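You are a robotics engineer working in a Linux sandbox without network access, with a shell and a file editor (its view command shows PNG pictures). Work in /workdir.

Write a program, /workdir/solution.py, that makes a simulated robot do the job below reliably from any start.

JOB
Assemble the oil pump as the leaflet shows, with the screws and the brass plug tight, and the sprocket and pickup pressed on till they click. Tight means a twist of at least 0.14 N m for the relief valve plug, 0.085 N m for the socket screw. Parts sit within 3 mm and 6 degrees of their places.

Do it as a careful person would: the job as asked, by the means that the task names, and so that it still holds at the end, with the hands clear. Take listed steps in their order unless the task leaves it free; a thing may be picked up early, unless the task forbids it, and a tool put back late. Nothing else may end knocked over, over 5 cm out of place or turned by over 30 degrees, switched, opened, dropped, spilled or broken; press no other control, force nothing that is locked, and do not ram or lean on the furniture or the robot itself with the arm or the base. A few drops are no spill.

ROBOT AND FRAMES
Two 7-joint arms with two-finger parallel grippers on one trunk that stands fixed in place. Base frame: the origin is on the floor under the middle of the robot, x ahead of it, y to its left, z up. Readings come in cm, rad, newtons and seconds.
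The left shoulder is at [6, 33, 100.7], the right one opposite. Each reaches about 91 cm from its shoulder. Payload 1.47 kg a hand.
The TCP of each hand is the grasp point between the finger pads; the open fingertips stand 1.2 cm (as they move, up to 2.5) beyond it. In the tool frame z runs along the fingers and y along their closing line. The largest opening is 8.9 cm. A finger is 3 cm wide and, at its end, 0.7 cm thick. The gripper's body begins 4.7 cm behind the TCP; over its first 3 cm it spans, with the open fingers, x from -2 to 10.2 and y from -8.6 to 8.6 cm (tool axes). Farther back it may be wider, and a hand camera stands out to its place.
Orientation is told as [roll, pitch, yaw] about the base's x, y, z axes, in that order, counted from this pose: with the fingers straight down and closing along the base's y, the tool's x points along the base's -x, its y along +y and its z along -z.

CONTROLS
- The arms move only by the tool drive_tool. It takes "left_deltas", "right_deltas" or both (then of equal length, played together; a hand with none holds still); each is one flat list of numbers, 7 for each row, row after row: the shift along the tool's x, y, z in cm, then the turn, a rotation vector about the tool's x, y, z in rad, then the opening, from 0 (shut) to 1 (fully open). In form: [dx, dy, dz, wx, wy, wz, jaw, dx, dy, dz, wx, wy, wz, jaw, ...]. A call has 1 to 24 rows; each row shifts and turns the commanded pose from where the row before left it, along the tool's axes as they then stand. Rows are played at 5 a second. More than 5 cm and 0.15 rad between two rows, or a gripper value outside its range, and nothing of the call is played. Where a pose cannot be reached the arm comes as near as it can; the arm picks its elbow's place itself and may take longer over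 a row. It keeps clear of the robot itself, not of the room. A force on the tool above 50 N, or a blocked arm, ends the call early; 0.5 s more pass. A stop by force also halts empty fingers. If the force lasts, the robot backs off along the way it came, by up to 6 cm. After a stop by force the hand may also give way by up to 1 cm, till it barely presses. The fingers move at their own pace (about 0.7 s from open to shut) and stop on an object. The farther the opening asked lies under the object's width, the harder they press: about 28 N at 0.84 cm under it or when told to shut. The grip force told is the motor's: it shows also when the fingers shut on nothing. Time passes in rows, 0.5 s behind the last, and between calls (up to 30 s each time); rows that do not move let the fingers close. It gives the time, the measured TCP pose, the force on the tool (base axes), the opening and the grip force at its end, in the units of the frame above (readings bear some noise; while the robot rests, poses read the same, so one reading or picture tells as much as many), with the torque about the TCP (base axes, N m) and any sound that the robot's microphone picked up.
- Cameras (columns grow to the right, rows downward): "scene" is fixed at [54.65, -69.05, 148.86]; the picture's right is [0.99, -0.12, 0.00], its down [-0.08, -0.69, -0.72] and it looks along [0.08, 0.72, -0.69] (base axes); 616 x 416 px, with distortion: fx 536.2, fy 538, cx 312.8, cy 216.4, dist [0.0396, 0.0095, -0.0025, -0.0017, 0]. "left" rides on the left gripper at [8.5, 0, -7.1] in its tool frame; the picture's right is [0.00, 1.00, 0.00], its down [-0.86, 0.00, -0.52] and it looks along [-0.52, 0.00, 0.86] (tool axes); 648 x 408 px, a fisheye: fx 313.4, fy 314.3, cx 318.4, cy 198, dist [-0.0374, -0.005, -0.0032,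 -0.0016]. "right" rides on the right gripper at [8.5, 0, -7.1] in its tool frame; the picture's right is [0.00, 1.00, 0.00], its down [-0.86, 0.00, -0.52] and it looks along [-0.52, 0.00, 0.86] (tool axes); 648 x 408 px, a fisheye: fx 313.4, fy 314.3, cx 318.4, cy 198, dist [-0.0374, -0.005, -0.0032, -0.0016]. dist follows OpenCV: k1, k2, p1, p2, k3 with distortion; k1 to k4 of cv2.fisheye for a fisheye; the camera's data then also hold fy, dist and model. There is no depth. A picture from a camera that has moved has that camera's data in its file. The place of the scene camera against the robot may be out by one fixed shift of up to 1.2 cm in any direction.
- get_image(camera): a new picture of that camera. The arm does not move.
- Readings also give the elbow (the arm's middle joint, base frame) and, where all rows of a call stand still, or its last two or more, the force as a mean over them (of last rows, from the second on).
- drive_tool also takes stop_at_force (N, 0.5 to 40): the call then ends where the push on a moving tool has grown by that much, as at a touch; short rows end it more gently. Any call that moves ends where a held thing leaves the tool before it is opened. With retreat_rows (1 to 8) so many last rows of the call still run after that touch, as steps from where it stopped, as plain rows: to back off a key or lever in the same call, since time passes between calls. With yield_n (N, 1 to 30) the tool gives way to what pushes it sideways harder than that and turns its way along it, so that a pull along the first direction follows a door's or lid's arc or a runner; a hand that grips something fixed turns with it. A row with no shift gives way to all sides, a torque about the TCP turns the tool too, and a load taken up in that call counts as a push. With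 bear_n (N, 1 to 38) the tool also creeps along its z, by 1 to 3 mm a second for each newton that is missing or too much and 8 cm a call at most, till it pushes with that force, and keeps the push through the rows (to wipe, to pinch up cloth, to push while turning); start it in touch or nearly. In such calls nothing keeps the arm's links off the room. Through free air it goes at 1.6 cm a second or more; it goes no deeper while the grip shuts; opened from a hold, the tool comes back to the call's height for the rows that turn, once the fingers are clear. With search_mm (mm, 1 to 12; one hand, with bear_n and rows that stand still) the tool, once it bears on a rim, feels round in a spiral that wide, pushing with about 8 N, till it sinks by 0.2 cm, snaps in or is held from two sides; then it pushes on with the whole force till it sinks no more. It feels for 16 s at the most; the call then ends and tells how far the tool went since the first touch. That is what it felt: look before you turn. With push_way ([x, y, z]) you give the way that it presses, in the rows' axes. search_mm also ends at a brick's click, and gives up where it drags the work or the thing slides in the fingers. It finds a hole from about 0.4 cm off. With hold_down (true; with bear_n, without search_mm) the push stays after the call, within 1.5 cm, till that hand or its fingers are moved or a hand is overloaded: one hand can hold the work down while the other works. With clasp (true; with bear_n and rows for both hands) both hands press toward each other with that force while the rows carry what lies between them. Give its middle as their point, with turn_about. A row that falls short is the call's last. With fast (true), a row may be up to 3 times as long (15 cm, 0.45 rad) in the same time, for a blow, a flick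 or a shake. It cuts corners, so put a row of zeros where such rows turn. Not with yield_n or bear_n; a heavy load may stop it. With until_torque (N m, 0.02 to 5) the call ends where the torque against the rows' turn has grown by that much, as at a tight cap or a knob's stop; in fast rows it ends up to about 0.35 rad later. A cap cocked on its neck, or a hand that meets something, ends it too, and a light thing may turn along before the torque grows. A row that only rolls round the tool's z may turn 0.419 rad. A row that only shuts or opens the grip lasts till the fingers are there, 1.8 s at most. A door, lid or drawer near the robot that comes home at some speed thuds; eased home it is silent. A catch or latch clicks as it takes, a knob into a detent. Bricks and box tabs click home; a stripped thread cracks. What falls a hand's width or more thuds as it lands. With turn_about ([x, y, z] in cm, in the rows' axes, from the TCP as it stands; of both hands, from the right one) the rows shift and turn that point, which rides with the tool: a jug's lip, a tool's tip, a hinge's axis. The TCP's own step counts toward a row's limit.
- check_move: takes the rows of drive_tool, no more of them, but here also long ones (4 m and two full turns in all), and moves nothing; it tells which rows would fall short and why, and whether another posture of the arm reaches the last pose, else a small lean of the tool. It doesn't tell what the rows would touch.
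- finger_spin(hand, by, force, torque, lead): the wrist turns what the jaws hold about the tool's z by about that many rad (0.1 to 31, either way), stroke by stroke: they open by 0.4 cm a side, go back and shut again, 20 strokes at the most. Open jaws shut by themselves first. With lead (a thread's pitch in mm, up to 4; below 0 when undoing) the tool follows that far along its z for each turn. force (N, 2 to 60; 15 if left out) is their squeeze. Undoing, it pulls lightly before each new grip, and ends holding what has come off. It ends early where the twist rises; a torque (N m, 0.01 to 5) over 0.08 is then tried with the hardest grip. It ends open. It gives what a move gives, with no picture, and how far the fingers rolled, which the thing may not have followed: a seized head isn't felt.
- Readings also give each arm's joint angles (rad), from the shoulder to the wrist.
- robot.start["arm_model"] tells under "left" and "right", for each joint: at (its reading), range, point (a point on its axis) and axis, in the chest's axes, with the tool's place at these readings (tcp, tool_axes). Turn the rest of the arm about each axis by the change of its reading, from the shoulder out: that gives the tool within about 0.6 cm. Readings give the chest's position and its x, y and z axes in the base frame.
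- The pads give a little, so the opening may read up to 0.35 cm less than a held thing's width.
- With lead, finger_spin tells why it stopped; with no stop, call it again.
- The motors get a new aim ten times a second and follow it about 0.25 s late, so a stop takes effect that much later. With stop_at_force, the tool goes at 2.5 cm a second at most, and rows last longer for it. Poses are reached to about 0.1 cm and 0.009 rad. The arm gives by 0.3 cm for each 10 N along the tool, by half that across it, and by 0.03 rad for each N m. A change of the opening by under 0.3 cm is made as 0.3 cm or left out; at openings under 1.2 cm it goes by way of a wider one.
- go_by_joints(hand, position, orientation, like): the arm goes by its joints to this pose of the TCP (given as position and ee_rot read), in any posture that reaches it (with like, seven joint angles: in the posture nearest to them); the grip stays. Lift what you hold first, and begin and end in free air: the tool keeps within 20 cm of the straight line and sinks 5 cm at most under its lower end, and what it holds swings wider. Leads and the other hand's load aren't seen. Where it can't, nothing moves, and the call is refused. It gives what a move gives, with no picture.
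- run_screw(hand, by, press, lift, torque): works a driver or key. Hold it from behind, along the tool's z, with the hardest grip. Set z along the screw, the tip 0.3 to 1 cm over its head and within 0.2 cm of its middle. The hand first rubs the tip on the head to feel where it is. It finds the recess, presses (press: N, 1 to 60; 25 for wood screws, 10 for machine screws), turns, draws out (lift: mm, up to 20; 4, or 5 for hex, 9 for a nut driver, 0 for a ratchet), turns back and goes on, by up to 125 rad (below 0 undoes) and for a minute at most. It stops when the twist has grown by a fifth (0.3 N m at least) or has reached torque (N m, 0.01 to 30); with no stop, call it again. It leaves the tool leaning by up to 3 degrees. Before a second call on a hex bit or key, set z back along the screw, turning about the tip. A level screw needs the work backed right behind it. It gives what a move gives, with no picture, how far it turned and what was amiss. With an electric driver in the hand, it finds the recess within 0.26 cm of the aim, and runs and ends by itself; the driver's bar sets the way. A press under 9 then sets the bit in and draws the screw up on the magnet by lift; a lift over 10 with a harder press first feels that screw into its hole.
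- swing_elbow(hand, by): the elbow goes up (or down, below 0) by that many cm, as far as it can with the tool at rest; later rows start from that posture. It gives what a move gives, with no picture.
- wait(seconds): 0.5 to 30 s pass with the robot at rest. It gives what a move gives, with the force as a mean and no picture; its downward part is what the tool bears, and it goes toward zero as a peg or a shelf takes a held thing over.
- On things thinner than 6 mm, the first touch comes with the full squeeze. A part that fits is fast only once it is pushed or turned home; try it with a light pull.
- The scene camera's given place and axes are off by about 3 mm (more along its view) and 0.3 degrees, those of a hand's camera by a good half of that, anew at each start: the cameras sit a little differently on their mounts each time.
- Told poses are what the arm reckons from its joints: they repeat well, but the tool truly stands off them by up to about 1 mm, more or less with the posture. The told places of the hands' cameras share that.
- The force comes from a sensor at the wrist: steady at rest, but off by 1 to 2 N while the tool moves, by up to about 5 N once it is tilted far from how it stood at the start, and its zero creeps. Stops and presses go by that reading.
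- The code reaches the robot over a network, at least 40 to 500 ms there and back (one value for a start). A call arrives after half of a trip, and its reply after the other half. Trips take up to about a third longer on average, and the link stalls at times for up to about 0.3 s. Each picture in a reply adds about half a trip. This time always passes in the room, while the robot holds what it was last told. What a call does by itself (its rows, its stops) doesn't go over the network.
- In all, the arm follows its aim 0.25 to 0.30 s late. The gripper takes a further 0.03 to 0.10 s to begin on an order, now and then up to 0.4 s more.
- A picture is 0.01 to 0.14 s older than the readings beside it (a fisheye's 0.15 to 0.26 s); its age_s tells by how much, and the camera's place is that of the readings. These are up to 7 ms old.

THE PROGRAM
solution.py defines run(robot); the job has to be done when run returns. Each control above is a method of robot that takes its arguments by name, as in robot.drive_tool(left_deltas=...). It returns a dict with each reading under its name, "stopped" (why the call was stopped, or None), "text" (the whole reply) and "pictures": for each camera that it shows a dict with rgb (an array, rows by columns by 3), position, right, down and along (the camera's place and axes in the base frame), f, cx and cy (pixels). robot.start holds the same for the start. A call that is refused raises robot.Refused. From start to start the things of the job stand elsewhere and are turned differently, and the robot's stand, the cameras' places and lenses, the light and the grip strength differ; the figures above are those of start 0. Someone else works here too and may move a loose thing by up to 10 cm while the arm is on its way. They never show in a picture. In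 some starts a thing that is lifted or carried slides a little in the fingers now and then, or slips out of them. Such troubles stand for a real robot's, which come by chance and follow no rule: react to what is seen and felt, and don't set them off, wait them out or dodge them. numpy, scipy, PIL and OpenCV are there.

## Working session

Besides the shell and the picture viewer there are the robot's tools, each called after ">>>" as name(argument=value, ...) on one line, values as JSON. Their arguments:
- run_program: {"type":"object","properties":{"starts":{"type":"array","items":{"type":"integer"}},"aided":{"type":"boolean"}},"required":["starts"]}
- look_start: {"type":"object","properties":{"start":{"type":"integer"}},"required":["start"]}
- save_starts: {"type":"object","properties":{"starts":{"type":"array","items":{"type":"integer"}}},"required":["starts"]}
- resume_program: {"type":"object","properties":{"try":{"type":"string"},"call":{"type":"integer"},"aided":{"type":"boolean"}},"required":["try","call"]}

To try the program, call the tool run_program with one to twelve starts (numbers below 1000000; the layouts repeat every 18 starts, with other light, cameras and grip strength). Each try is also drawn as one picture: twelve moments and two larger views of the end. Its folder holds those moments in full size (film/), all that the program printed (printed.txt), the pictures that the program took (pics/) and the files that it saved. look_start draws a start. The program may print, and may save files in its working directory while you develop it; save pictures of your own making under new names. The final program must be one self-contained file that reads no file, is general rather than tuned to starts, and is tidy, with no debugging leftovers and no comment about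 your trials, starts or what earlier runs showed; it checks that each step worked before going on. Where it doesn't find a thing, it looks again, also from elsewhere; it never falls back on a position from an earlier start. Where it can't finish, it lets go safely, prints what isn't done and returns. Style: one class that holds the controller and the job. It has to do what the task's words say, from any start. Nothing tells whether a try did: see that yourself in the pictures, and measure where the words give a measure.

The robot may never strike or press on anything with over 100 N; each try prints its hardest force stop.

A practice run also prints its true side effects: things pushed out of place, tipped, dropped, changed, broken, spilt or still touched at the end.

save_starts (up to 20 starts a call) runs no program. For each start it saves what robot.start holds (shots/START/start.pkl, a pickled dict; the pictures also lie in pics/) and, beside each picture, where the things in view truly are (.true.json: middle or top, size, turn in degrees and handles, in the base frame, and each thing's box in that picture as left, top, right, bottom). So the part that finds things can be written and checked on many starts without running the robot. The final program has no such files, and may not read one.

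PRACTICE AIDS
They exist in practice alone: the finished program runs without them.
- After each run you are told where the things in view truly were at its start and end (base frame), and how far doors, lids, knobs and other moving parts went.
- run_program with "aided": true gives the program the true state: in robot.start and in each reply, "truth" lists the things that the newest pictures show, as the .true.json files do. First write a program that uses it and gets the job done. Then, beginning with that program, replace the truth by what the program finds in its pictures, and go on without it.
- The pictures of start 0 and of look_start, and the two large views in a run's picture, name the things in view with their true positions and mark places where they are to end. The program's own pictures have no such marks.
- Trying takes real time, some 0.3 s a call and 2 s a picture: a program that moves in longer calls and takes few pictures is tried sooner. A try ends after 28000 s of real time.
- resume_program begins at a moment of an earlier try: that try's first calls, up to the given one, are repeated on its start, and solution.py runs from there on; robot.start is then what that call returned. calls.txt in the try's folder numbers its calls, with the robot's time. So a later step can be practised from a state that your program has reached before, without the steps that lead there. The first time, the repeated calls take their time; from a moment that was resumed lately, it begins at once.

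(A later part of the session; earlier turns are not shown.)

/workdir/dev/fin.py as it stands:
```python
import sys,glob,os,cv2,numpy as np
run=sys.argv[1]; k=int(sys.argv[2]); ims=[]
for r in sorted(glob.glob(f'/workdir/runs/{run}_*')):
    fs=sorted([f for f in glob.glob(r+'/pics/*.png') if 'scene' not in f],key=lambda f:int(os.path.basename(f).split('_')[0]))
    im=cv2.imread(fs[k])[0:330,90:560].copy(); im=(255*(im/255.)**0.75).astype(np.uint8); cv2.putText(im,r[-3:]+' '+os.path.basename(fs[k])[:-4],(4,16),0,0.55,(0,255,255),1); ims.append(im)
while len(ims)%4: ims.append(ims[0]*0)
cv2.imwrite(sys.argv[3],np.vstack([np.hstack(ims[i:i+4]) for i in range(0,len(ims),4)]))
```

```bash
cat /tmp/bash_jobs.1000/19767cedd67a/stdout /tmp/bash_jobs.1000/19767cedd67a/stderr
```

```text
123 3 0.0 | 124 3 0.0 | 125 3 0.0 | 126 3 0.01 | 127 3 0.0 | 128 3 0.3 | 129 3 0.13 | 130 3 0.0 | 131 3 0.0 | 132 3 0.17 | 133 3 0.01 | 134 3 0.0 | 135 3 0.01 | 136 3 0.02 | 137 3 0.21 | 138 3 0.0 | 139 3 0.01 | 140 3 0.0 | 141 3 0.16 | 142 3 0.0 | 143 3 0.01 | 144 3 0.0 | 145 3 0.03 | 146 3 0.01 | 147 3 0.01 | 148 3 0.05 | 149 3 0.01 | 150 3 0.0 | 151 3 0.01 | 152 3 0.01 | 153 3 0.01 | 154 3 0.0 | 155 3 0.0 | 156 3 0.01 | 157 3 0.0 | 158 3 0.08 |
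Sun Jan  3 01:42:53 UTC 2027
```

>>> run_program(starts=[171,172,173,174,175,176,177,178,179,180,181,182])

```text
start 171: the program ran to its end; ended at 2011 s after 1049 calls; force stops 1, the hardest at 50 N; side effects: none; picture: runs/051_start171/film.png
truly, at the start (base frame, cm): pump housing middle [71.9, -0.3, 76.7], turned -126.0 degrees; dowel pin middle [59.0, 23.0, 75.9], turned -90.0 degrees; dowel pin middle [59.0, 19.0, 75.9], turned -90.0 degrees; idler spindle middle [59.0, 14.5, 76.2], turned -90.0 degrees; idler gear middle [70.4, 12.8, 75.1], turned -75.0 degrees; drive gear middle [64.0, 14.5, 78.2], turned -90.0 degrees; relief plunger middle [64.0, 23.0, 75.6], turned -90.0 degrees; relief spring middle [64.0, 19.0, 75.8], turned -90.0 degrees; pump cover middle [78.5, 21.9, 75.3], turned -90.0 degrees; socket screw middle [58.9, -18.1, 75.8], turned -90.0 degrees; socket screw middle [58.9, -21.7, 75.8], turned -90.0 degrees; socket screw middle [58.9, -25.3, 75.8], turned -90.0 degrees; socket screw middle [58.9, -28.9, 75.8], turned -90.0 degrees; relief valve plug middle [63.9, -18.7, 75.8], turned -90.0 degrees; drive sprocket middle [66.1, -13.6, 74.8], turned -82.0 degrees; oil pickup middle [63.9, -23.9, 77.9], turned -90.0 degrees
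truly, at the end (base frame, cm): pump housing middle [60.7, -2.6, 76.7], turned -96.0 degrees; dowel pin middle [61.3, 3.1, 77.6], turned -39.0 degrees; dowel pin middle [60.3, -5.6, 77.6], turned -81.0 degrees; idler spindle middle [60.6, -2.9, 75.8], turned -100.0 degrees; idler gear middle [60.6, -2.8, 76.3], turned 118.0 degrees; drive gear middle [61.0, 0.4, 77.9], turned -80.0 degrees; pump cover middle [60.8, -1.3, 78.7], turned -97.0 degrees; socket screw middle [62.8, -5.8, 77.7], turned -146.0 degrees; socket screw middle [58.8, 3.3, 77.7], turned -111.0 degrees; socket screw middle [63.8, 2.7, 77.7], turned -119.0 degrees; socket screw middle [57.9, -5.3, 77.7], turned -118.0 degrees; relief valve plug middle [60.1, -7.8, 79.7], turned -151.0 degrees; drive sprocket middle [61.0, 0.4, 81.0], turned -6.0 degrees; oil pickup middle [58.6, -2.4, 80.8], turned -96.0 degrees; t-handle hex key middle [75.5, -26.4, 79.7], turned -90.0 degrees; yellow scrap tray middle [72.5, 45.5, 75.5], turned -90.0 degrees
fit dowel 2: the dowel slipped out of the left hand
fit dowel 2: the dowel slipped out of the left hand
The pump is assembled.

start 172: the program ran to its end; ended at 1643 s after 928 calls; force stops 0; side effects: none; picture: runs/051_start172/film.png
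truly, at the start (base frame, cm): pump housing middle [64.6, -1.1, 76.7], turned -81.0 degrees; dowel pin middle [59.0, 23.0, 75.9], turned -90.0 degrees; dowel pin middle [59.0, 19.0, 75.9], turned -90.0 degrees; idler spindle middle [59.0, 14.5, 76.2], turned -90.0 degrees; idler gear middle [78.1, 12.8, 75.1], turned -76.0 degrees; drive gear middle [64.0, 14.5, 78.2], turned -90.0 degrees; relief plunger middle [64.0, 23.0, 75.6], turned -90.0 degrees; relief spring middle [64.0, 19.0, 75.8], turned -90.0 degrees; pump cover middle [71.5, 22.1, 75.3], turned -90.0 degrees; socket screw middle [58.9, -18.1, 75.8], turned -90.0 degrees; socket screw middle [58.9, -21.7, 75.8], turned -90.0 degrees; socket screw middle [58.9, -25.3, 75.8], turned -90.0 degrees; socket screw middle [58.9, -28.9, 75.8], turned -90.0 degrees; relief valve plug middle [63.9, -18.7, 75.8], turned -90.0 degrees; drive sprocket middle [77.0, -9.8, 74.8], turned -72.0 degrees; oil pickup middle [63.9, -23.9, 77.9], turned -90.0 degrees
truly, at the end (base frame, cm): pump housing middle [60.2, -2.3, 76.7], turned -93.0 degrees; dowel pin middle [60.4, 3.4, 77.6], turned -105.0 degrees; dowel pin middle [60.0, -5.4, 77.6], turned -83.0 degrees; idler spindle middle [60.1, -2.6, 75.8], turned -95.0 degrees; idler gear middle [60.1, -2.6, 76.3], turned 122.0 degrees; drive gear middle [60.3, 0.6, 77.9], turned -76.0 degrees; pump cover middle [60.2, -1.0, 78.7], turned -93.0 degrees; socket screw middle [62.5, -5.4, 77.7], turned -109.0 degrees; socket screw middle [62.9, 3.2, 77.7], turned -111.0 degrees; socket screw middle [57.5, -5.2, 77.7], turned -109.0 degrees; relief valve plug middle [59.9, -7.6, 79.7], turned -148.0 degrees; drive sprocket middle [60.3, 0.6, 81.0], turned -3.0 degrees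; oil pickup middle [58.1, -2.3, 80.8], turned -92.0 degrees; yellow scrap tray middle [72.5, 45.5, 75.5], turned -90.0 degrees
The pump is assembled.

start 173: the program ran to its end; ended at 1961 s after 1015 calls; force stops 0; side effects: none; picture: runs/051_start173/film.png
truly, at the start (base frame, cm): pump housing middle [75.1, -3.3, 76.7], turned -89.0 degrees; dowel pin middle [59.0, 23.0, 75.9], turned -90.0 degrees; dowel pin middle [59.0, 19.0, 75.9], turned -90.0 degrees; idler spindle middle [59.0, 14.5, 76.2], turned -90.0 degrees; idler gear middle [60.6, 5.8, 75.1], turned -99.0 degrees; drive gear middle [64.0, 14.5, 78.2], turned -90.0 degrees; relief plunger middle [64.0, 23.0, 75.6], turned -90.0 degrees; relief spring middle [64.0, 19.0, 75.8], turned -90.0 degrees; pump cover middle [79.9, 24.9, 75.3], turned -90.0 degrees; socket screw middle [58.9, -18.1, 75.8], turned -90.0 degrees; socket screw middle [58.9, -21.7, 75.8], turned -90.0 degrees; socket screw middle [58.9, -25.3, 75.8], turned -90.0 degrees; socket screw middle [58.9, -28.9, 75.8], turned -90.0 degrees; relief valve plug middle [63.9, -18.7, 75.8], turned -90.0 degrees; drive sprocket middle [67.6, -10.3, 74.8], turned -106.0 degrees; oil pickup middle [63.9, -23.9, 77.9], turned -90.0 degrees
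truly, at the end (base frame, cm): pump housing middle [60.9, -2.8, 76.7], turned -96.0 degrees; dowel pin middle [61.5, 2.9, 77.6], turned -88.0 degrees; dowel pin middle [60.6, -5.8, 77.6], turned -96.0 degrees; idler spindle middle [60.9, -3.1, 75.8], turned -96.0 degrees; idler gear middle [60.8, -3.1, 76.3], turned 83.0 degrees; drive gear middle [61.2, 0.1, 77.9], turned -77.0 degrees; pump cover middle [61.0, -1.5, 78.7], turned -96.0 degrees; socket screw middle [63.1, -6.0, 77.7], turned -112.0 degrees; socket screw middle [64.0, 2.5, 77.7], turned -115.0 degrees; socket screw middle [58.1, -5.5, 77.7], turned -107.0 degrees; relief valve plug middle [60.3, -8.0, 79.7], turned -146.0 degrees; drive sprocket middle [61.2, 0.1, 81.0], turned 124.0 degrees; oil pickup middle [58.8, -2.6, 80.8], turned -52.0 degrees; t-handle hex key middle [75.5, -26.3, 79.7], turned -90.0 degrees; yellow scrap tray middle [72.5, 45.5, 75.5], turned -90.0 degrees; pad pin middle [59.0, 60.7, 75.9], turned 0.0 degrees
press on the sprocket: the sprocket slipped out of the right hand
press in the pickup: the pickup slipped out of the right hand
The pump is assembled.

start 174: the program ran to its end; ended at 2267 s after 1218 calls; force stops 0; side effects: none; picture: runs/051_start174/film.png
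truly, at the start (base frame, cm): pump housing middle [74.4, -3.2, 76.7], turned -102.0 degrees; dowel pin middle [59.0, 23.0, 75.9], turned -90.0 degrees; dowel pin middle [59.0, 19.0, 75.9], turned -90.0 degrees; idler spindle middle [59.0, 14.5, 76.2], turned -90.0 degrees; idler gear middle [59.6, -3.0, 75.1], turned -117.0 degrees; drive gear middle [64.0, 14.5, 78.2], turned -90.0 degrees; relief plunger middle [64.0, 23.0, 75.6], turned -90.0 degrees; relief spring middle [64.0, 19.0, 75.8], turned -90.0 degrees; pump cover middle [74.5, 20.9, 75.3], turned -80.0 degrees; socket screw middle [58.9, -18.1, 75.8], turned -90.0 degrees; socket screw middle [58.9, -21.7, 75.8], turned -90.0 degrees; socket screw middle [58.9, -25.3, 75.8], turned -90.0 degrees; socket screw middle [58.9, -28.9, 75.8], turned -90.0 degrees; relief valve plug middle [63.9, -18.7, 75.8], turned -90.0 degrees; drive sprocket middle [73.6, -16.1, 74.8], turned -90.0 degrees; oil pickup middle [63.9, -23.9, 77.9], turned -90.0 degrees
truly, at the end (base frame, cm): pump housing middle [60.9, -2.8, 76.7], turned -98.0 degrees; dowel pin middle [61.7, 2.9, 77.6], turned -88.0 degrees; dowel pin middle [60.5, -5.8, 77.6], turned -87.0 degrees; idler spindle middle [60.9, -3.0, 75.8], turned -85.0 degrees; idler gear middle [60.9, -3.1, 76.3], turned 46.0 degrees; drive gear middle [61.3, 0.1, 77.9], turned -78.0 degrees; pump cover middle [61.1, -1.5, 78.7], turned -98.0 degrees; socket screw middle [63.0, -6.0, 77.7], turned -109.0 degrees; socket screw middle [64.2, 2.5, 77.7], turned -115.0 degrees; socket screw middle [58.1, -5.4, 77.7], turned -116.0 degrees; relief valve plug middle [60.2, -8.0, 79.7], turned -146.0 degrees; drive sprocket middle [61.3, 0.1, 81.0], turned 146.0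 degrees; oil pickup middle [58.8, -2.6, 80.8], turned -97.0 degrees; t-handle hex key middle [75.6, -26.3, 79.7], turned -90.0 degrees; yellow scrap tray middle [72.5, 45.5, 75.5], turned -90.0 degrees
fit the spindle: the spindle stands +0.5 cm off its seat
fit the spindle: the left hand did not get hold of the spindle
fit the spindle: the spindle slipped out of the left hand
The pump is assembled.

start 175: the program ran to its end; ended at 1979 s after 898 calls; force stops 0; side effects: none; picture: runs/051_start175/film.png
truly, at the start (base frame, cm): pump housing middle [69.7, -4.3, 76.7], turned -114.0 degrees; dowel pin middle [59.0, 23.0, 75.9], turned -90.0 degrees; dowel pin middle [59.0, 19.0, 75.9], turned -90.0 degrees; idler spindle middle [59.0, 14.5, 76.2], turned -90.0 degrees; idler gear middle [71.7, 9.1, 75.1], turned -63.0 degrees; drive gear middle [64.0, 14.5, 78.2], turned -90.0 degrees; relief plunger middle [64.0, 23.0, 75.6], turned -90.0 degrees; relief spring middle [64.0, 19.0, 75.8], turned -90.0 degrees; pump cover middle [72.2, 22.5, 75.3], turned -76.0 degrees; socket screw middle [58.9, -18.1, 75.8], turned -90.0 degrees; socket screw middle [58.9, -21.7, 75.8], turned -90.0 degrees; socket screw middle [58.9, -25.3, 75.8], turned -90.0 degrees; socket screw middle [58.9, -28.9, 75.8], turned -90.0 degrees; relief valve plug middle [63.9, -18.7, 75.8], turned -90.0 degrees; drive sprocket middle [73.8, -16.7, 74.8], turned -117.0 degrees; oil pickup middle [63.9, -23.9, 77.9], turned -90.0 degrees
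truly, at the end (base frame, cm): pump housing middle [60.9, -2.3, 76.7], turned -98.0 degrees; dowel pin middle [61.6, 3.4, 77.6], turned -88.0 degrees; dowel pin middle [60.4, -5.3, 77.6], turned -98.0 degrees; idler spindle middle [60.8, -2.6, 75.8], turned -97.0 degrees; idler gear middle [60.8, -2.5, 76.3], turned -61.0 degrees; drive gear middle [61.3, 0.6, 77.9], turned -80.0 degrees; pump cover middle [61.0, -1.0, 78.7], turned -98.0 degrees; socket screw middle [62.9, -5.6, 77.7], turned -131.0 degrees; socket screw middle [59.2, 3.6, 77.7], turned -118.0 degrees; socket screw middle [64.1, 2.9, 77.7], turned -114.0 degrees; socket screw middle [58.0, -4.9, 77.7], turned -118.0 degrees; relief valve plug middle [60.2, -7.5, 79.7], turned -148.0 degrees; drive sprocket middle [61.3, 0.6, 81.0], turned 121.0 degrees; oil pickup middle [58.8, -2.1, 80.8], turned -98.0 degrees; t-handle hex key middle [75.5, -26.3, 79.7], turned -90.0 degrees; yellow scrap tray middle [72.5, 45.5, 75.5], turned -90.0 degrees
The pump is assembled.

start 176: the program ran to its end; ended at 1647 s after 876 calls; force stops 0; side effects: none; picture: runs/051_start176/film.png
truly, at the start (base frame, cm): pump housing middle [72.6, -0.8, 76.7], turned -106.0 degrees; dowel pin middle [59.0, 23.0, 75.9], turned -90.0 degrees; dowel pin middle [59.0, 19.0, 75.9], turned -90.0 degrees; idler spindle middle [59.0, 14.5, 76.2], turned -90.0 degrees; idler gear middle [75.5, 13.2, 75.1], turned -58.0 degrees; drive gear middle [64.0, 14.5, 78.2], turned -90.0 degrees; relief plunger middle [64.0, 23.0, 75.6], turned -90.0 degrees; relief spring middle [64.0, 19.0, 75.8], turned -90.0 degrees; pump cover middle [74.9, 25.4, 75.3], turned -108.0 degrees; socket screw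 middle [58.9, -18.1, 75.8], turned -90.0 degrees; socket screw middle [58.9, -21.7, 75.8], turned -90.0 degrees; socket screw middle [58.9, -25.3, 75.8], turned -90.0 degrees; socket screw middle [58.9, -28.9, 75.8], turned -90.0 degrees; relief valve plug middle [63.9, -18.7, 75.8], turned -90.0 degrees; drive sprocket middle [69.6, -14.6, 74.8], turned -77.0 degrees; oil pickup middle [63.9, -23.9, 77.9], turned -90.0 degrees
truly, at the end (base frame, cm): pump housing middle [60.3, -2.3, 76.7], turned -92.0 degrees; dowel pin middle [60.5, 3.5, 77.6], turned -81.0 degrees; dowel pin middle [60.2, -5.3, 77.6], turned -82.0 degrees; idler spindle middle [60.3, -2.5, 75.8], turned -92.0 degrees; idler gear middle [60.3, -2.5, 76.3], turned -56.0 degrees; drive gear middle [60.4, 0.7, 77.9], turned -74.0 degrees; pump cover middle [60.3, -0.9, 78.7], turned -92.0 degrees; socket screw middle [62.7, -5.3, 77.7], turned -112.0 degrees; socket screw middle [63.0, 3.3, 77.7], turned -111.0 degrees; socket screw middle [57.7, -5.1, 77.7], turned -106.0 degrees; relief valve plug middle [60.1, -7.5, 79.7], turned -142.0 degrees; drive sprocket middle [60.4, 0.7, 81.0], turned 23.0 degrees; oil pickup middle [58.2, -2.2, 80.8], turned -92.0 degrees; t-handle hex key middle [75.5, -26.3, 79.7], turned -90.0 degrees; yellow scrap tray middle [72.5, 45.5, 75.5], turned -90.0 degrees; pad pin middle [59.0, 60.7, 75.9], turned 0.0 degrees
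The pump is assembled.

start 177: the program ran to its end; ended at 1590 s after 880 calls; force stops 0; side effects: none; picture: runs/051_start177/film.png
truly, at the start (base frame, cm): pump housing middle [71.2, -2.6, 76.7], turned -77.0 degrees; dowel pin middle [59.0, 23.0, 75.9], turned -90.0 degrees; dowel pin middle [59.0, 19.0, 75.9], turned -90.0 degrees; idler spindle middle [59.0, 14.5, 76.2], turned -90.0 degrees; idler gear middle [81.1, 9.8, 75.1], turned -123.0 degrees; drive gear middle [64.0, 14.5, 78.2], turned -90.0 degrees; relief plunger middle [64.0, 23.0, 75.6], turned -90.0 degrees; relief spring middle [64.0, 19.0, 75.8], turned -90.0 degrees; pump cover middle [72.3, 25.3, 75.3], turned -74.0 degrees; socket screw middle [58.9, -18.1, 75.8], turned -90.0 degrees; socket screw middle [58.9, -21.7, 75.8], turned -90.0 degrees; socket screw middle [58.9, -25.3, 75.8], turned -90.0 degrees; socket screw middle [58.9, -28.9, 75.8], turned -90.0 degrees; relief valve plug middle [63.9, -18.7, 75.8], turned -90.0 degrees; drive sprocket middle [82.7, -6.9, 74.8], turned -66.0 degrees; oil pickup middle [63.9, -23.9, 77.9], turned -90.0 degrees
truly, at the end (base frame, cm): pump housing middle [60.9, -2.5, 76.7], turned -92.0 degrees; dowel pin middle [61.1, 3.2, 77.6], turned -104.0 degrees; dowel pin middle [60.8, -5.6, 77.6], turned -92.0 degrees; idler spindle middle [60.9, -2.8, 75.8], turned -92.0 degrees; idler gear middle [60.9, -2.8, 76.3], turned 87.0 degrees; drive gear middle [61.0, 0.4, 77.9], turned -73.0 degrees; pump cover middle [61.0, -1.2, 78.7], turned -92.0 degrees; socket screw middle [63.3, -5.6, 77.7], turned -123.0 degrees; socket screw middle [58.6, 3.2, 77.7], turned -106.0 degrees; socket screw middle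 [63.6, 3.0, 77.7], turned -85.0 degrees; socket screw middle [58.3, -5.4, 77.7], turned -154.0 degrees; relief valve plug middle [60.7, -7.8, 79.7], turned -145.0 degrees; drive sprocket middle [61.0, 0.4, 81.0], turned -180.0 degrees; oil pickup middle [58.8, -2.5, 80.8], turned -92.0 degrees; t-handle hex key middle [75.6, -26.4, 79.7], turned -90.0 degrees; yellow scrap tray middle [72.5, 45.5, 75.5], turned -90.0 degrees
The pump is assembled.

start 178: the program ran to its end; ended at 1791 s after 914 calls; force stops 0; side effects: none; picture: runs/051_start178/film.png
truly, at the start (base frame, cm): pump housing middle [73.9, -1.5, 76.7], turned -112.0 degrees; dowel pin middle [59.0, 23.0, 75.9], turned -90.0 degrees; dowel pin middle [59.0, 19.0, 75.9], turned -90.0 degrees; idler spindle middle [59.0, 14.5, 76.2], turned -90.0 degrees; idler gear middle [60.4, 4.2, 75.1], turned -65.0 degrees; drive gear middle [64.0, 14.5, 78.2], turned -90.0 degrees; relief plunger middle [64.0, 23.0, 75.6], turned -90.0 degrees; relief spring middle [64.0, 19.0, 75.8], turned -90.0 degrees; pump cover middle [74.0, 23.3, 75.3], turned -99.0 degrees; socket screw middle [58.9, -18.1, 75.8], turned -90.0 degrees; socket screw middle [58.9, -21.7, 75.8], turned -90.0 degrees; socket screw middle [58.9, -25.3, 75.8], turned -90.0 degrees; socket screw middle [58.9, -28.9, 75.8], turned -90.0 degrees; relief valve plug middle [63.9, -18.7, 75.8], turned -90.0 degrees; drive sprocket middle [61.0, -3.4, 74.8], turned -91.0 degrees; oil pickup middle [63.9, -23.9, 77.9], turned -90.0 degrees
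truly, at the end (base frame, cm): pump housing middle [60.6, -2.3, 76.7], turned -94.0 degrees; dowel pin middle [61.0, 3.4, 77.6], turned -93.0 degrees; dowel pin middle [60.4, -5.3, 77.6], turned -94.0 degrees; idler spindle middle [60.6, -2.6, 75.8], turned -94.0 degrees; idler gear middle [60.6, -2.6, 76.3], turned -58.0 degrees; drive gear middle [60.8, 0.6, 77.9], turned -75.0 degrees; pump cover middle [60.7, -0.9, 78.7], turned -94.0 degrees; socket screw middle [62.9, -5.4, 77.7], turned -112.0 degrees; socket screw middle [63.5, 3.2, 77.7], turned -112.0 degrees; socket screw middle [57.9, -5.1, 77.7], turned -113.0 degrees; relief valve plug middle [60.3, -7.5, 79.7], turned -147.0 degrees; drive sprocket middle [60.8, 0.6, 81.0], turned -6.0 degrees; oil pickup middle [58.5, -2.2, 80.8], turned -94.0 degrees; t-handle hex key middle [75.6, -26.4, 79.7], turned -90.0 degrees; yellow scrap tray middle [72.5, 45.5, 75.5], turned -90.0 degrees; pad pin middle [59.0, 60.7, 75.9], turned 0.0 degrees
The pump is assembled.

start 179: the program ran to its end; ended at 1982 s after 940 calls; force stops 0; side effects: none; picture: runs/051_start179/film.png
truly, at the start (base frame, cm): pump housing middle [72.9, -2.2, 76.7], turned -116.0 degrees; dowel pin middle [59.0, 23.0, 75.9], turned -90.0 degrees; dowel pin middle [59.0, 19.0, 75.9], turned -90.0 degrees; idler spindle middle [59.0, 14.5, 76.2], turned -90.0 degrees; idler gear middle [70.8, 13.9, 75.1], turned -82.0 degrees; drive gear middle [64.0, 14.5, 78.2], turned -90.0 degrees; relief plunger middle [64.0, 23.0, 75.6], turned -90.0 degrees; relief spring middle [64.0, 19.0, 75.8], turned -90.0 degrees; pump cover middle [78.0, 24.1, 75.3], turned -52.0 degrees; socket screw middle [58.9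, -18.1, 75.8], turned -90.0 degrees; socket screw middle [58.9, -21.7, 75.8], turned -90.0 degrees; socket screw middle [58.9, -25.3, 75.8], turned -90.0 degrees; socket screw middle [58.9, -28.9, 75.8], turned -90.0 degrees; relief valve plug middle [63.9, -18.7, 75.8], turned -90.0 degrees; drive sprocket middle [75.6, -17.9, 74.8], turned -83.0 degrees; oil pickup middle [63.9, -23.9, 77.9], turned -90.0 degrees
truly, at the end (base frame, cm): pump housing middle [61.0, -2.5, 76.7], turned -99.0 degrees; dowel pin middle [61.9, 3.2, 77.6], turned -99.0 degrees; dowel pin middle [60.5, -5.5, 77.6], turned -110.0 degrees; idler spindle middle [60.9, -2.8, 75.8], turned -99.0 degrees; idler gear middle [60.9, -2.8, 76.3], turned 153.0 degrees; drive gear middle [61.4, 0.4, 77.9], turned -80.0 degrees; pump cover middle [61.2, -1.2, 78.7], turned -99.0 degrees; socket screw middle [62.9, -5.8, 77.7], turned -118.0 degrees; socket screw middle [64.3, 2.7, 77.7], turned -124.0 degrees; socket screw middle [58.0, -5.0, 77.7], turned -137.0 degrees; relief valve plug middle [60.1, -7.7, 79.7], turned 177.0 degrees; drive sprocket middle [61.4, 0.4, 81.0], turned 170.0 degrees; oil pickup middle [58.9, -2.2, 80.8], turned -99.0 degrees; t-handle hex key middle [75.5, -26.3, 79.7], turned -90.0 degrees; yellow scrap tray middle [72.5, 45.5, 75.5], turned -90.0 degrees
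The pump is assembled.

start 180: the program ran to its end; ended at 1629 s after 877 calls; force stops 0; side effects: none; picture: runs/051_start180/film.png
truly, at the start (base frame, cm): pump housing middle [72.6, -0.9, 76.7], turned -119.0 degrees; dowel pin middle [59.0, 23.0, 75.9], turned -90.0 degrees; dowel pin middle [59.0, 19.0, 75.9], turned -90.0 degrees; idler spindle middle [59.0, 14.5, 76.2], turned -90.0 degrees; idler gear middle [72.1, 12.6, 75.1], turned -88.0 degrees; drive gear middle [64.0, 14.5, 78.2], turned -90.0 degrees; relief plunger middle [64.0, 23.0, 75.6], turned -90.0 degrees; relief spring middle [64.0, 19.0, 75.8], turned -90.0 degrees; pump cover middle [72.6, 23.0, 75.3], turned -86.0 degrees; socket screw middle [58.9, -18.1, 75.8], turned -90.0 degrees; socket screw middle [58.9, -21.7, 75.8], turned -90.0 degrees; socket screw middle [58.9, -25.3, 75.8], turned -90.0 degrees; socket screw middle [58.9, -28.9, 75.8], turned -90.0 degrees; relief valve plug middle [63.9, -18.7, 75.8], turned -90.0 degrees; drive sprocket middle [59.4, -1.7, 74.8], turned -130.0 degrees; oil pickup middle [63.9, -23.9, 77.9], turned -90.0 degrees
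truly, at the end (base frame, cm): pump housing middle [61.3, -2.3, 76.7], turned -98.0 degrees; dowel pin middle [62.0, 3.4, 77.6], turned -109.0 degrees; dowel pin middle [60.8, -5.3, 77.6], turned -89.0 degrees; idler spindle middle [61.2, -2.6, 75.8], turned -98.0 degrees; idler gear middle [61.3, -2.6, 76.3], turned 119.0 degrees; drive gear middle [61.6, 0.6, 77.9], turned -78.0 degrees; pump cover middle [61.4, -1.0, 78.7], turned -98.0 degrees; socket screw middle [63.3, -5.6, 77.7], turned -119.0 degrees; socket screw middle [64.5, 2.9, 77.7], turned -119.0 degrees; socket screw middle [58.4, -4.9, 77.7], turned -116.0 degrees; relief valve plug middle [60.5, -7.5, 79.7], turned -152.0 degrees; drive sprocket middle [61.6, 0.6, 81.0], turned 94.0 degrees; oil pickup middle [59.1, -2.1, 80.8], turned -98.0 degrees; yellow scrap tray middle [72.5, 45.5, 75.5], turned -90.0 degrees
The pump is assembled.

start 181: the program ran to its end; ended at 2026 s after 1062 calls; force stops 0; side effects: none; picture: runs/051_start181/film.png
truly, at the start (base frame, cm): pump housing middle [70.2, -1.7, 76.7], turned -85.0 degrees; dowel pin middle [59.0, 23.0, 75.9], turned -90.0 degrees; dowel pin middle [59.0, 19.0, 75.9], turned -90.0 degrees; idler spindle middle [59.0, 14.5, 76.2], turned -90.0 degrees; idler gear middle [80.3, -0.6, 75.1], turned -87.0 degrees; drive gear middle [64.0, 14.5, 78.2], turned -90.0 degrees; relief plunger middle [64.0, 23.0, 75.6], turned -90.0 degrees; relief spring middle [64.0, 19.0, 75.8], turned -90.0 degrees; pump cover middle [83.4, 10.1, 75.3], turned -77.0 degrees; socket screw middle [58.9, -18.1, 75.8], turned -90.0 degrees; socket screw middle [58.9, -21.7, 75.8], turned -90.0 degrees; socket screw middle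 [58.9, -25.3, 75.8], turned -90.0 degrees; socket screw middle [58.9, -28.9, 75.8], turned -90.0 degrees; relief valve plug middle [63.9, -18.7, 75.8], turned -90.0 degrees; drive sprocket middle [73.1, -12.6, 74.8], turned -81.0 degrees; oil pickup middle [63.9, -23.9, 77.9], turned -90.0 degrees
truly, at the end (base frame, cm): pump housing middle [60.6, -2.4, 76.7], turned -96.0 degrees; dowel pin middle [61.2, 3.3, 77.6], turned -87.0 degrees; dowel pin middle [60.2, -5.4, 77.6], turned -108.0 degrees; idler spindle middle [60.5, -2.7, 75.8], turned -95.0 degrees; idler gear middle [60.5, -2.7, 76.3], turned -132.0 degrees; drive gear middle [60.9, 0.5, 77.9], turned -77.0 degrees; pump cover middle [60.7, -1.1, 78.7], turned -96.0 degrees; socket screw middle [62.7, -5.6, 77.7], turned -114.0 degrees; socket screw middle [58.7, 3.5, 77.7], turned -112.0 degrees; socket screw middle [63.7, 2.9, 77.7], turned -170.0 degrees; socket screw middle [57.8, -5.1, 77.7], turned -119.0 degrees; relief valve plug middle [60.0, -7.6, 79.7], turned -147.0 degrees; drive sprocket middle [60.9, 0.5, 81.0], turned -31.0 degrees; oil pickup middle [58.4, -2.2, 80.8], turned -86.0 degrees; t-handle hex key middle [75.3, -26.3, 79.7], turned -90.0 degrees; yellow scrap tray middle [72.5, 45.5, 75.5], turned -90.0 degrees
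fit the cover: the cover slipped out of the left hand
set screw 3: the screw slipped out of the right hand
press on the sprocket: the sprocket slipped out of the right hand
The pump is assembled.

start 182: the program ran to its end; ended at 1659 s after 864 calls; force stops 0; side effects: none; picture: runs/051_start182/film.png
truly, at the start (base frame, cm): pump housing middle [68.6, -2.0, 76.7], turned -67.0 degrees; dowel pin middle [59.0, 23.0, 75.9], turned -90.0 degrees; dowel pin middle [59.0, 19.0, 75.9], turned -90.0 degrees; idler spindle middle [59.0, 14.5, 76.2], turned -90.0 degrees; idler gear middle [72.8, 14.1, 75.1], turned -69.0 degrees; drive gear middle [64.0, 14.5, 78.2], turned -90.0 degrees; relief plunger middle [64.0, 23.0, 75.6], turned -90.0 degrees; relief spring middle [64.0, 19.0, 75.8], turned -90.0 degrees; pump cover middle [82.3, 11.9, 75.3], turned -91.0 degrees; socket screw middle [58.9, -18.1, 75.8], turned -90.0 degrees; socket screw middle [58.9, -21.7, 75.8], turned -90.0 degrees; socket screw middle [58.9, -25.3, 75.8], turned -90.0 degrees; socket screw middle [58.9, -28.9, 75.8], turned -90.0 degrees; relief valve plug middle [63.9, -18.7, 75.8], turned -90.0 degrees; drive sprocket middle [69.7, -17.0, 74.8], turned -107.0 degrees; oil pickup middle [63.9, -23.9, 77.9], turned -90.0 degrees
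truly, at the end (base frame, cm): pump housing middle [60.9, -3.1, 76.7], turned -92.0 degrees; dowel pin middle [61.1, 2.7, 77.6], turned -82.0 degrees; dowel pin middle [60.9, -6.1, 77.6], turned -91.0 degrees; idler spindle middle [60.9, -3.3, 75.8], turned -91.0 degrees; idler gear middle [60.9, -3.3, 76.3], turned -56.0 degrees; drive gear middle [61.0, -0.1, 77.9], turned -74.0 degrees; pump cover middle [61.0, -1.7, 78.7], turned -92.0 degrees; socket screw middle [63.4, -6.1, 77.7], turned -124.0 degrees; socket screw middle [63.6, 2.5, 77.7], turned -112.0 degrees; socket screw middle [58.4, -5.9, 77.7], turned -110.0 degrees; relief valve plug middle [60.8, -8.3, 79.7], turned -149.0 degrees; drive sprocket middle [61.0, -0.1, 81.0], turned 102.0 degrees; oil pickup middle [58.8, -3.0, 80.8], turned -92.0 degrees; t-handle hex key middle [75.6, -26.3, 79.7], turned -90.0 degrees; yellow scrap tray middle [72.5, 45.5, 75.5], turned -90.0 degrees; pad pin middle [59.0, 60.7, 75.9], turned 0.0 degrees
The pump is assembled.
```

```bash
cd /workdir/dev; cmp /workdir/solution.py /workdir/dev/old/final_051.py && echo same; wc -l /workdir/solution.py; grep -nE "open\(|truth|pickle|imwrite|\.save\(|start [0-9]|run [0-9]" /workdir/solution.py | head -20; python3 fin.py 051 -1 v.png; ls -la v.png
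```

```text
same
1858 /workdir/solution.py
-rw-r--r-- 1 agent agent 2724176 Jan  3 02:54 v.png
```

View /workdir/dev/v.png

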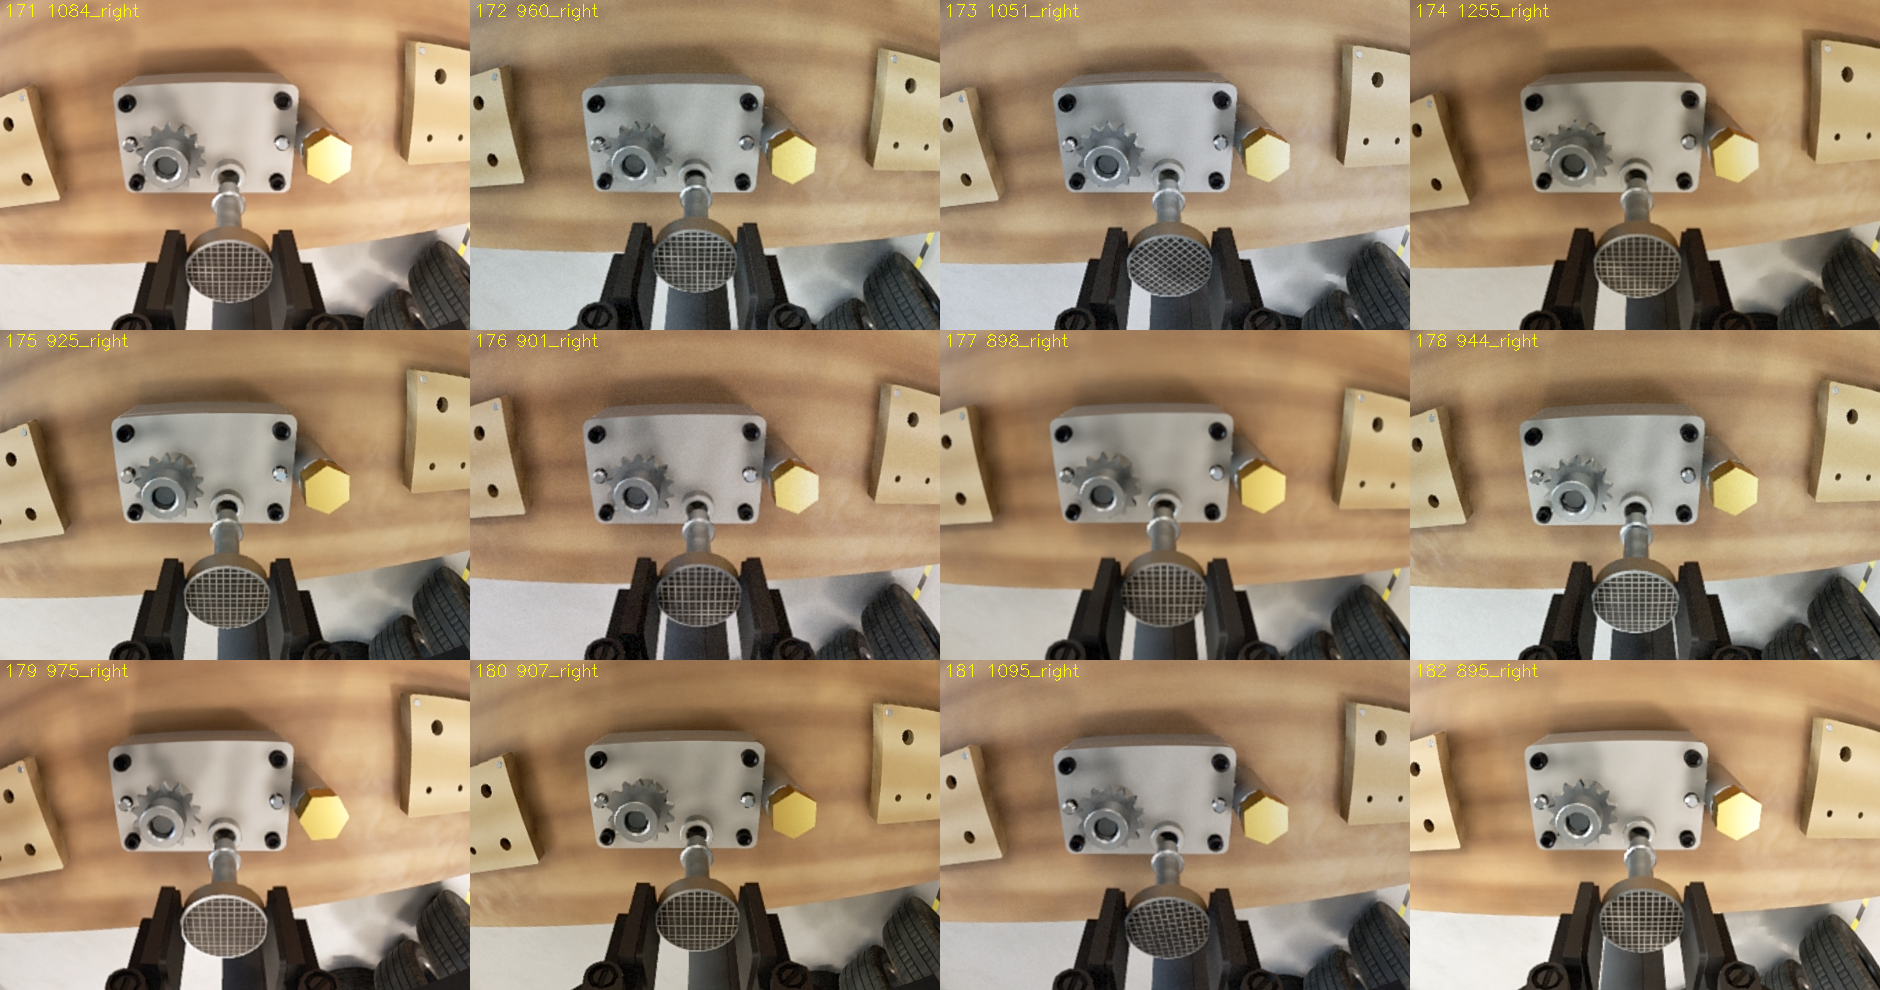

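```bash
cd /workdir; cat dev/fin.py; ls; ls -d */051* 2>/dev/null | head -20
```

```text
import sys,glob,os,cv2,numpy as np
run=sys.argv[1]; k=int(sys.argv[2]); ims=[]
for r in sorted(glob.glob(f'/workdir/runs/{run}_*')):
    fs=sorted([f for f in glob.glob(r+'/pics/*.png') if 'scene' not in f],key=lambda f:int(os.path.basename(f).split('_')[0]))
    im=cv2.imread(fs[k])[0:330,90:560].copy(); im=(255*(im/255.)**0.75).astype(np.uint8); cv2.putText(im,r[-3:]+' '+os.path.basename(fs[k])[:-4],(4,16),0,0.55,(0,255,255),1); ims.append(im)
while len(ims)%4: ims.append(ims[0]*0)
cv2.imwrite(sys.argv[3],np.vstack([np.hstack(ims[i:i+4]) for i in range(0,len(ims),4)]))
dev
pics
runs
shots
solution.py
start0
runs/051_start171
runs/051_start172
runs/051_start173
runs/051_start174
runs/051_start175
runs/051_start176
runs/051_start177
runs/051_start178
runs/051_start179
runs/051_start180
runs/051_start181
runs/051_start182
```

```bash
cd /workdir/runs; ls 051_start172 051_start172/film; for r in 051_*; do echo "== $r"; cat $r/printed.txt | cut -c1-160; done; grep -niE "above 50|force (on|of).*(5[0-9])|overload" 051_start171/calls.txt | head; head -3 051_start171/calls.txt | cut -c1-200
```

```text
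051_start172:
calls.txt
film
film.png
pics
printed.txt
solution.py

051_start172/film:
00_0s.png
01_102s.png
02_147s.png
03_184s.png
04_254s.png
05_353s.png
06_484s.png
07_750s.png
08_1030s.png
09_1210s.png
10_1412s.png
11_1643s.png
== 051_start171
fit dowel 2: the dowel slipped out of the left hand
fit dowel 2: the dowel slipped out of the left hand
The pump is assembled.
== 051_start172
The pump is assembled.
== 051_start173
press on the sprocket: the sprocket slipped out of the right hand
press in the pickup: the pickup slipped out of the right hand
The pump is assembled.
== 051_start174
fit the spindle: the spindle stands +0.5 cm off its seat
fit the spindle: the left hand did not get hold of the spindle
fit the spindle: the spindle slipped out of the left hand
The pump is assembled.
== 051_start175
The pump is assembled.
== 051_start176
The pump is assembled.
== 051_start177
The pump is assembled.
== 051_start178
The pump is assembled.
== 051_start179
The pump is assembled.
== 051_start180
The pump is assembled.
== 051_start181
fit the cover: the cover slipped out of the left hand
set screw 3: the screw slipped out of the right hand
press on the sprocket: the sprocket slipped out of the right hand
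The pump is assembled.
== 051_start182
The pump is assembled.
1 3.7 s go_by_joints
2 7.8 s go_by_joints
3 9.8 s drive_tool
```

View /workdir/runs/051_start172/film.png

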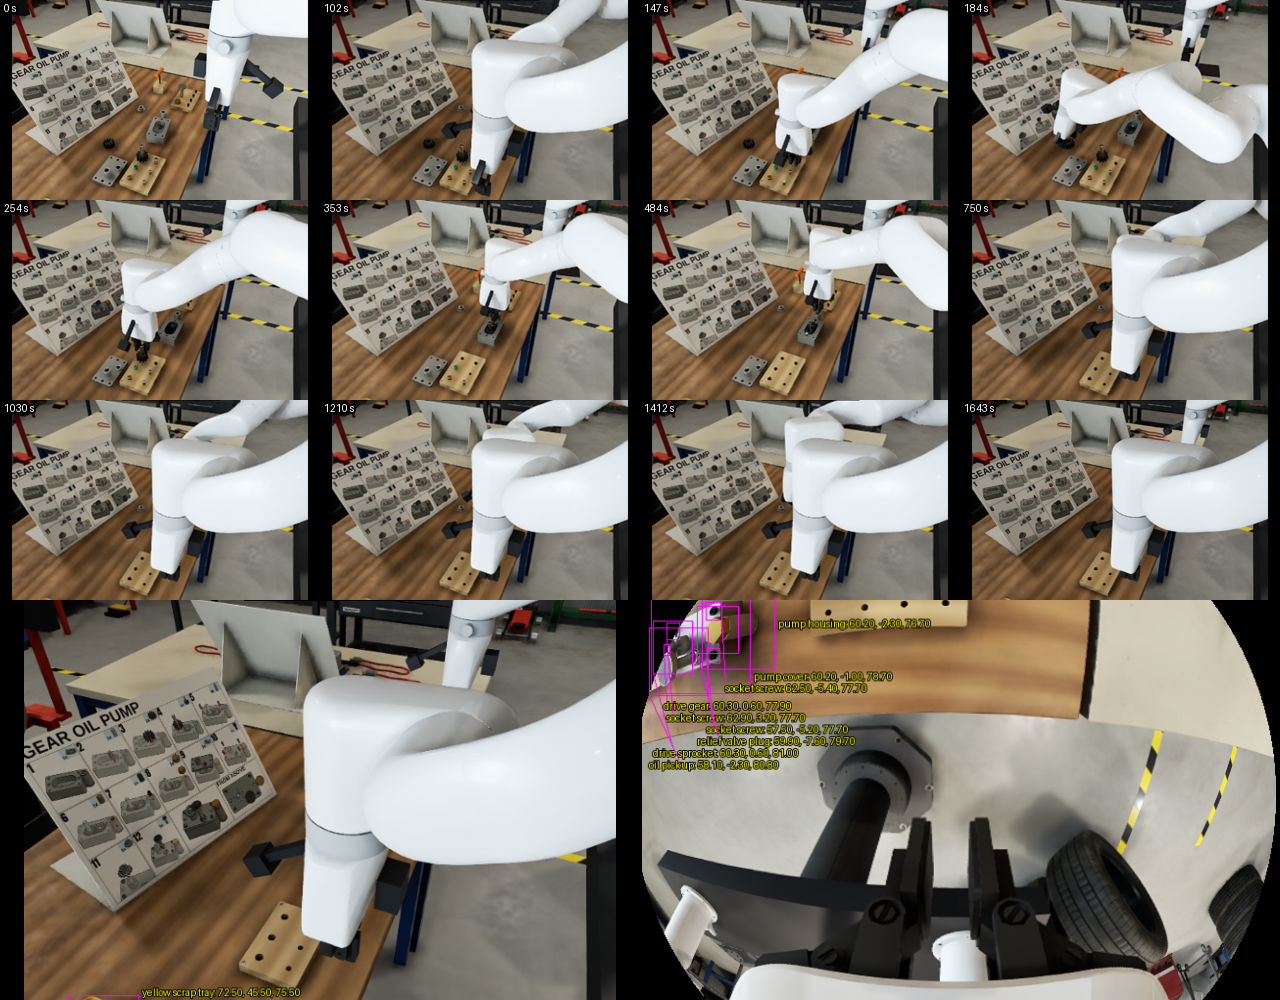

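View /workdir/runs/051_start180/film.png

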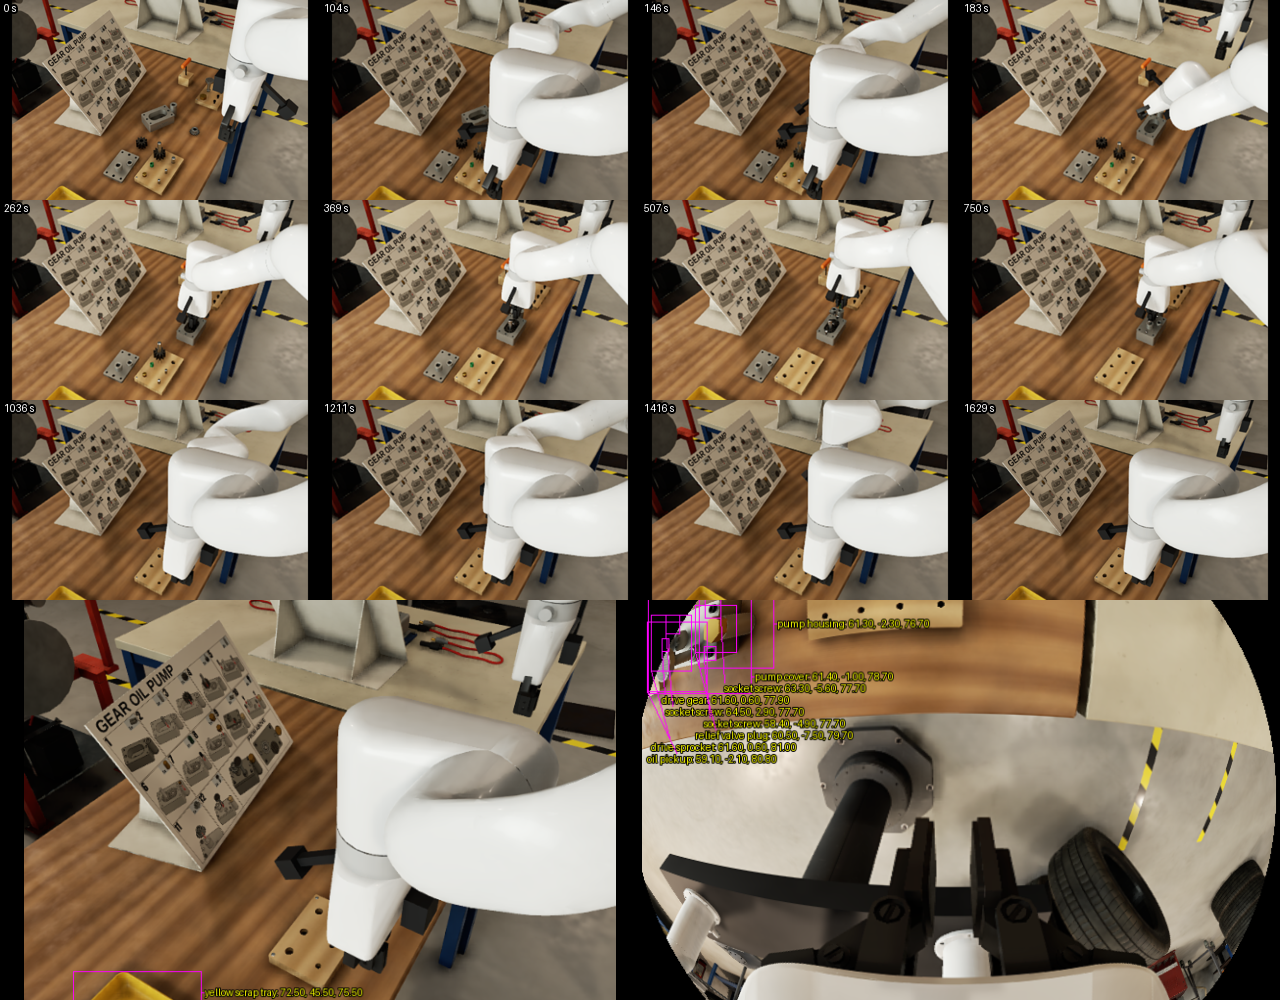

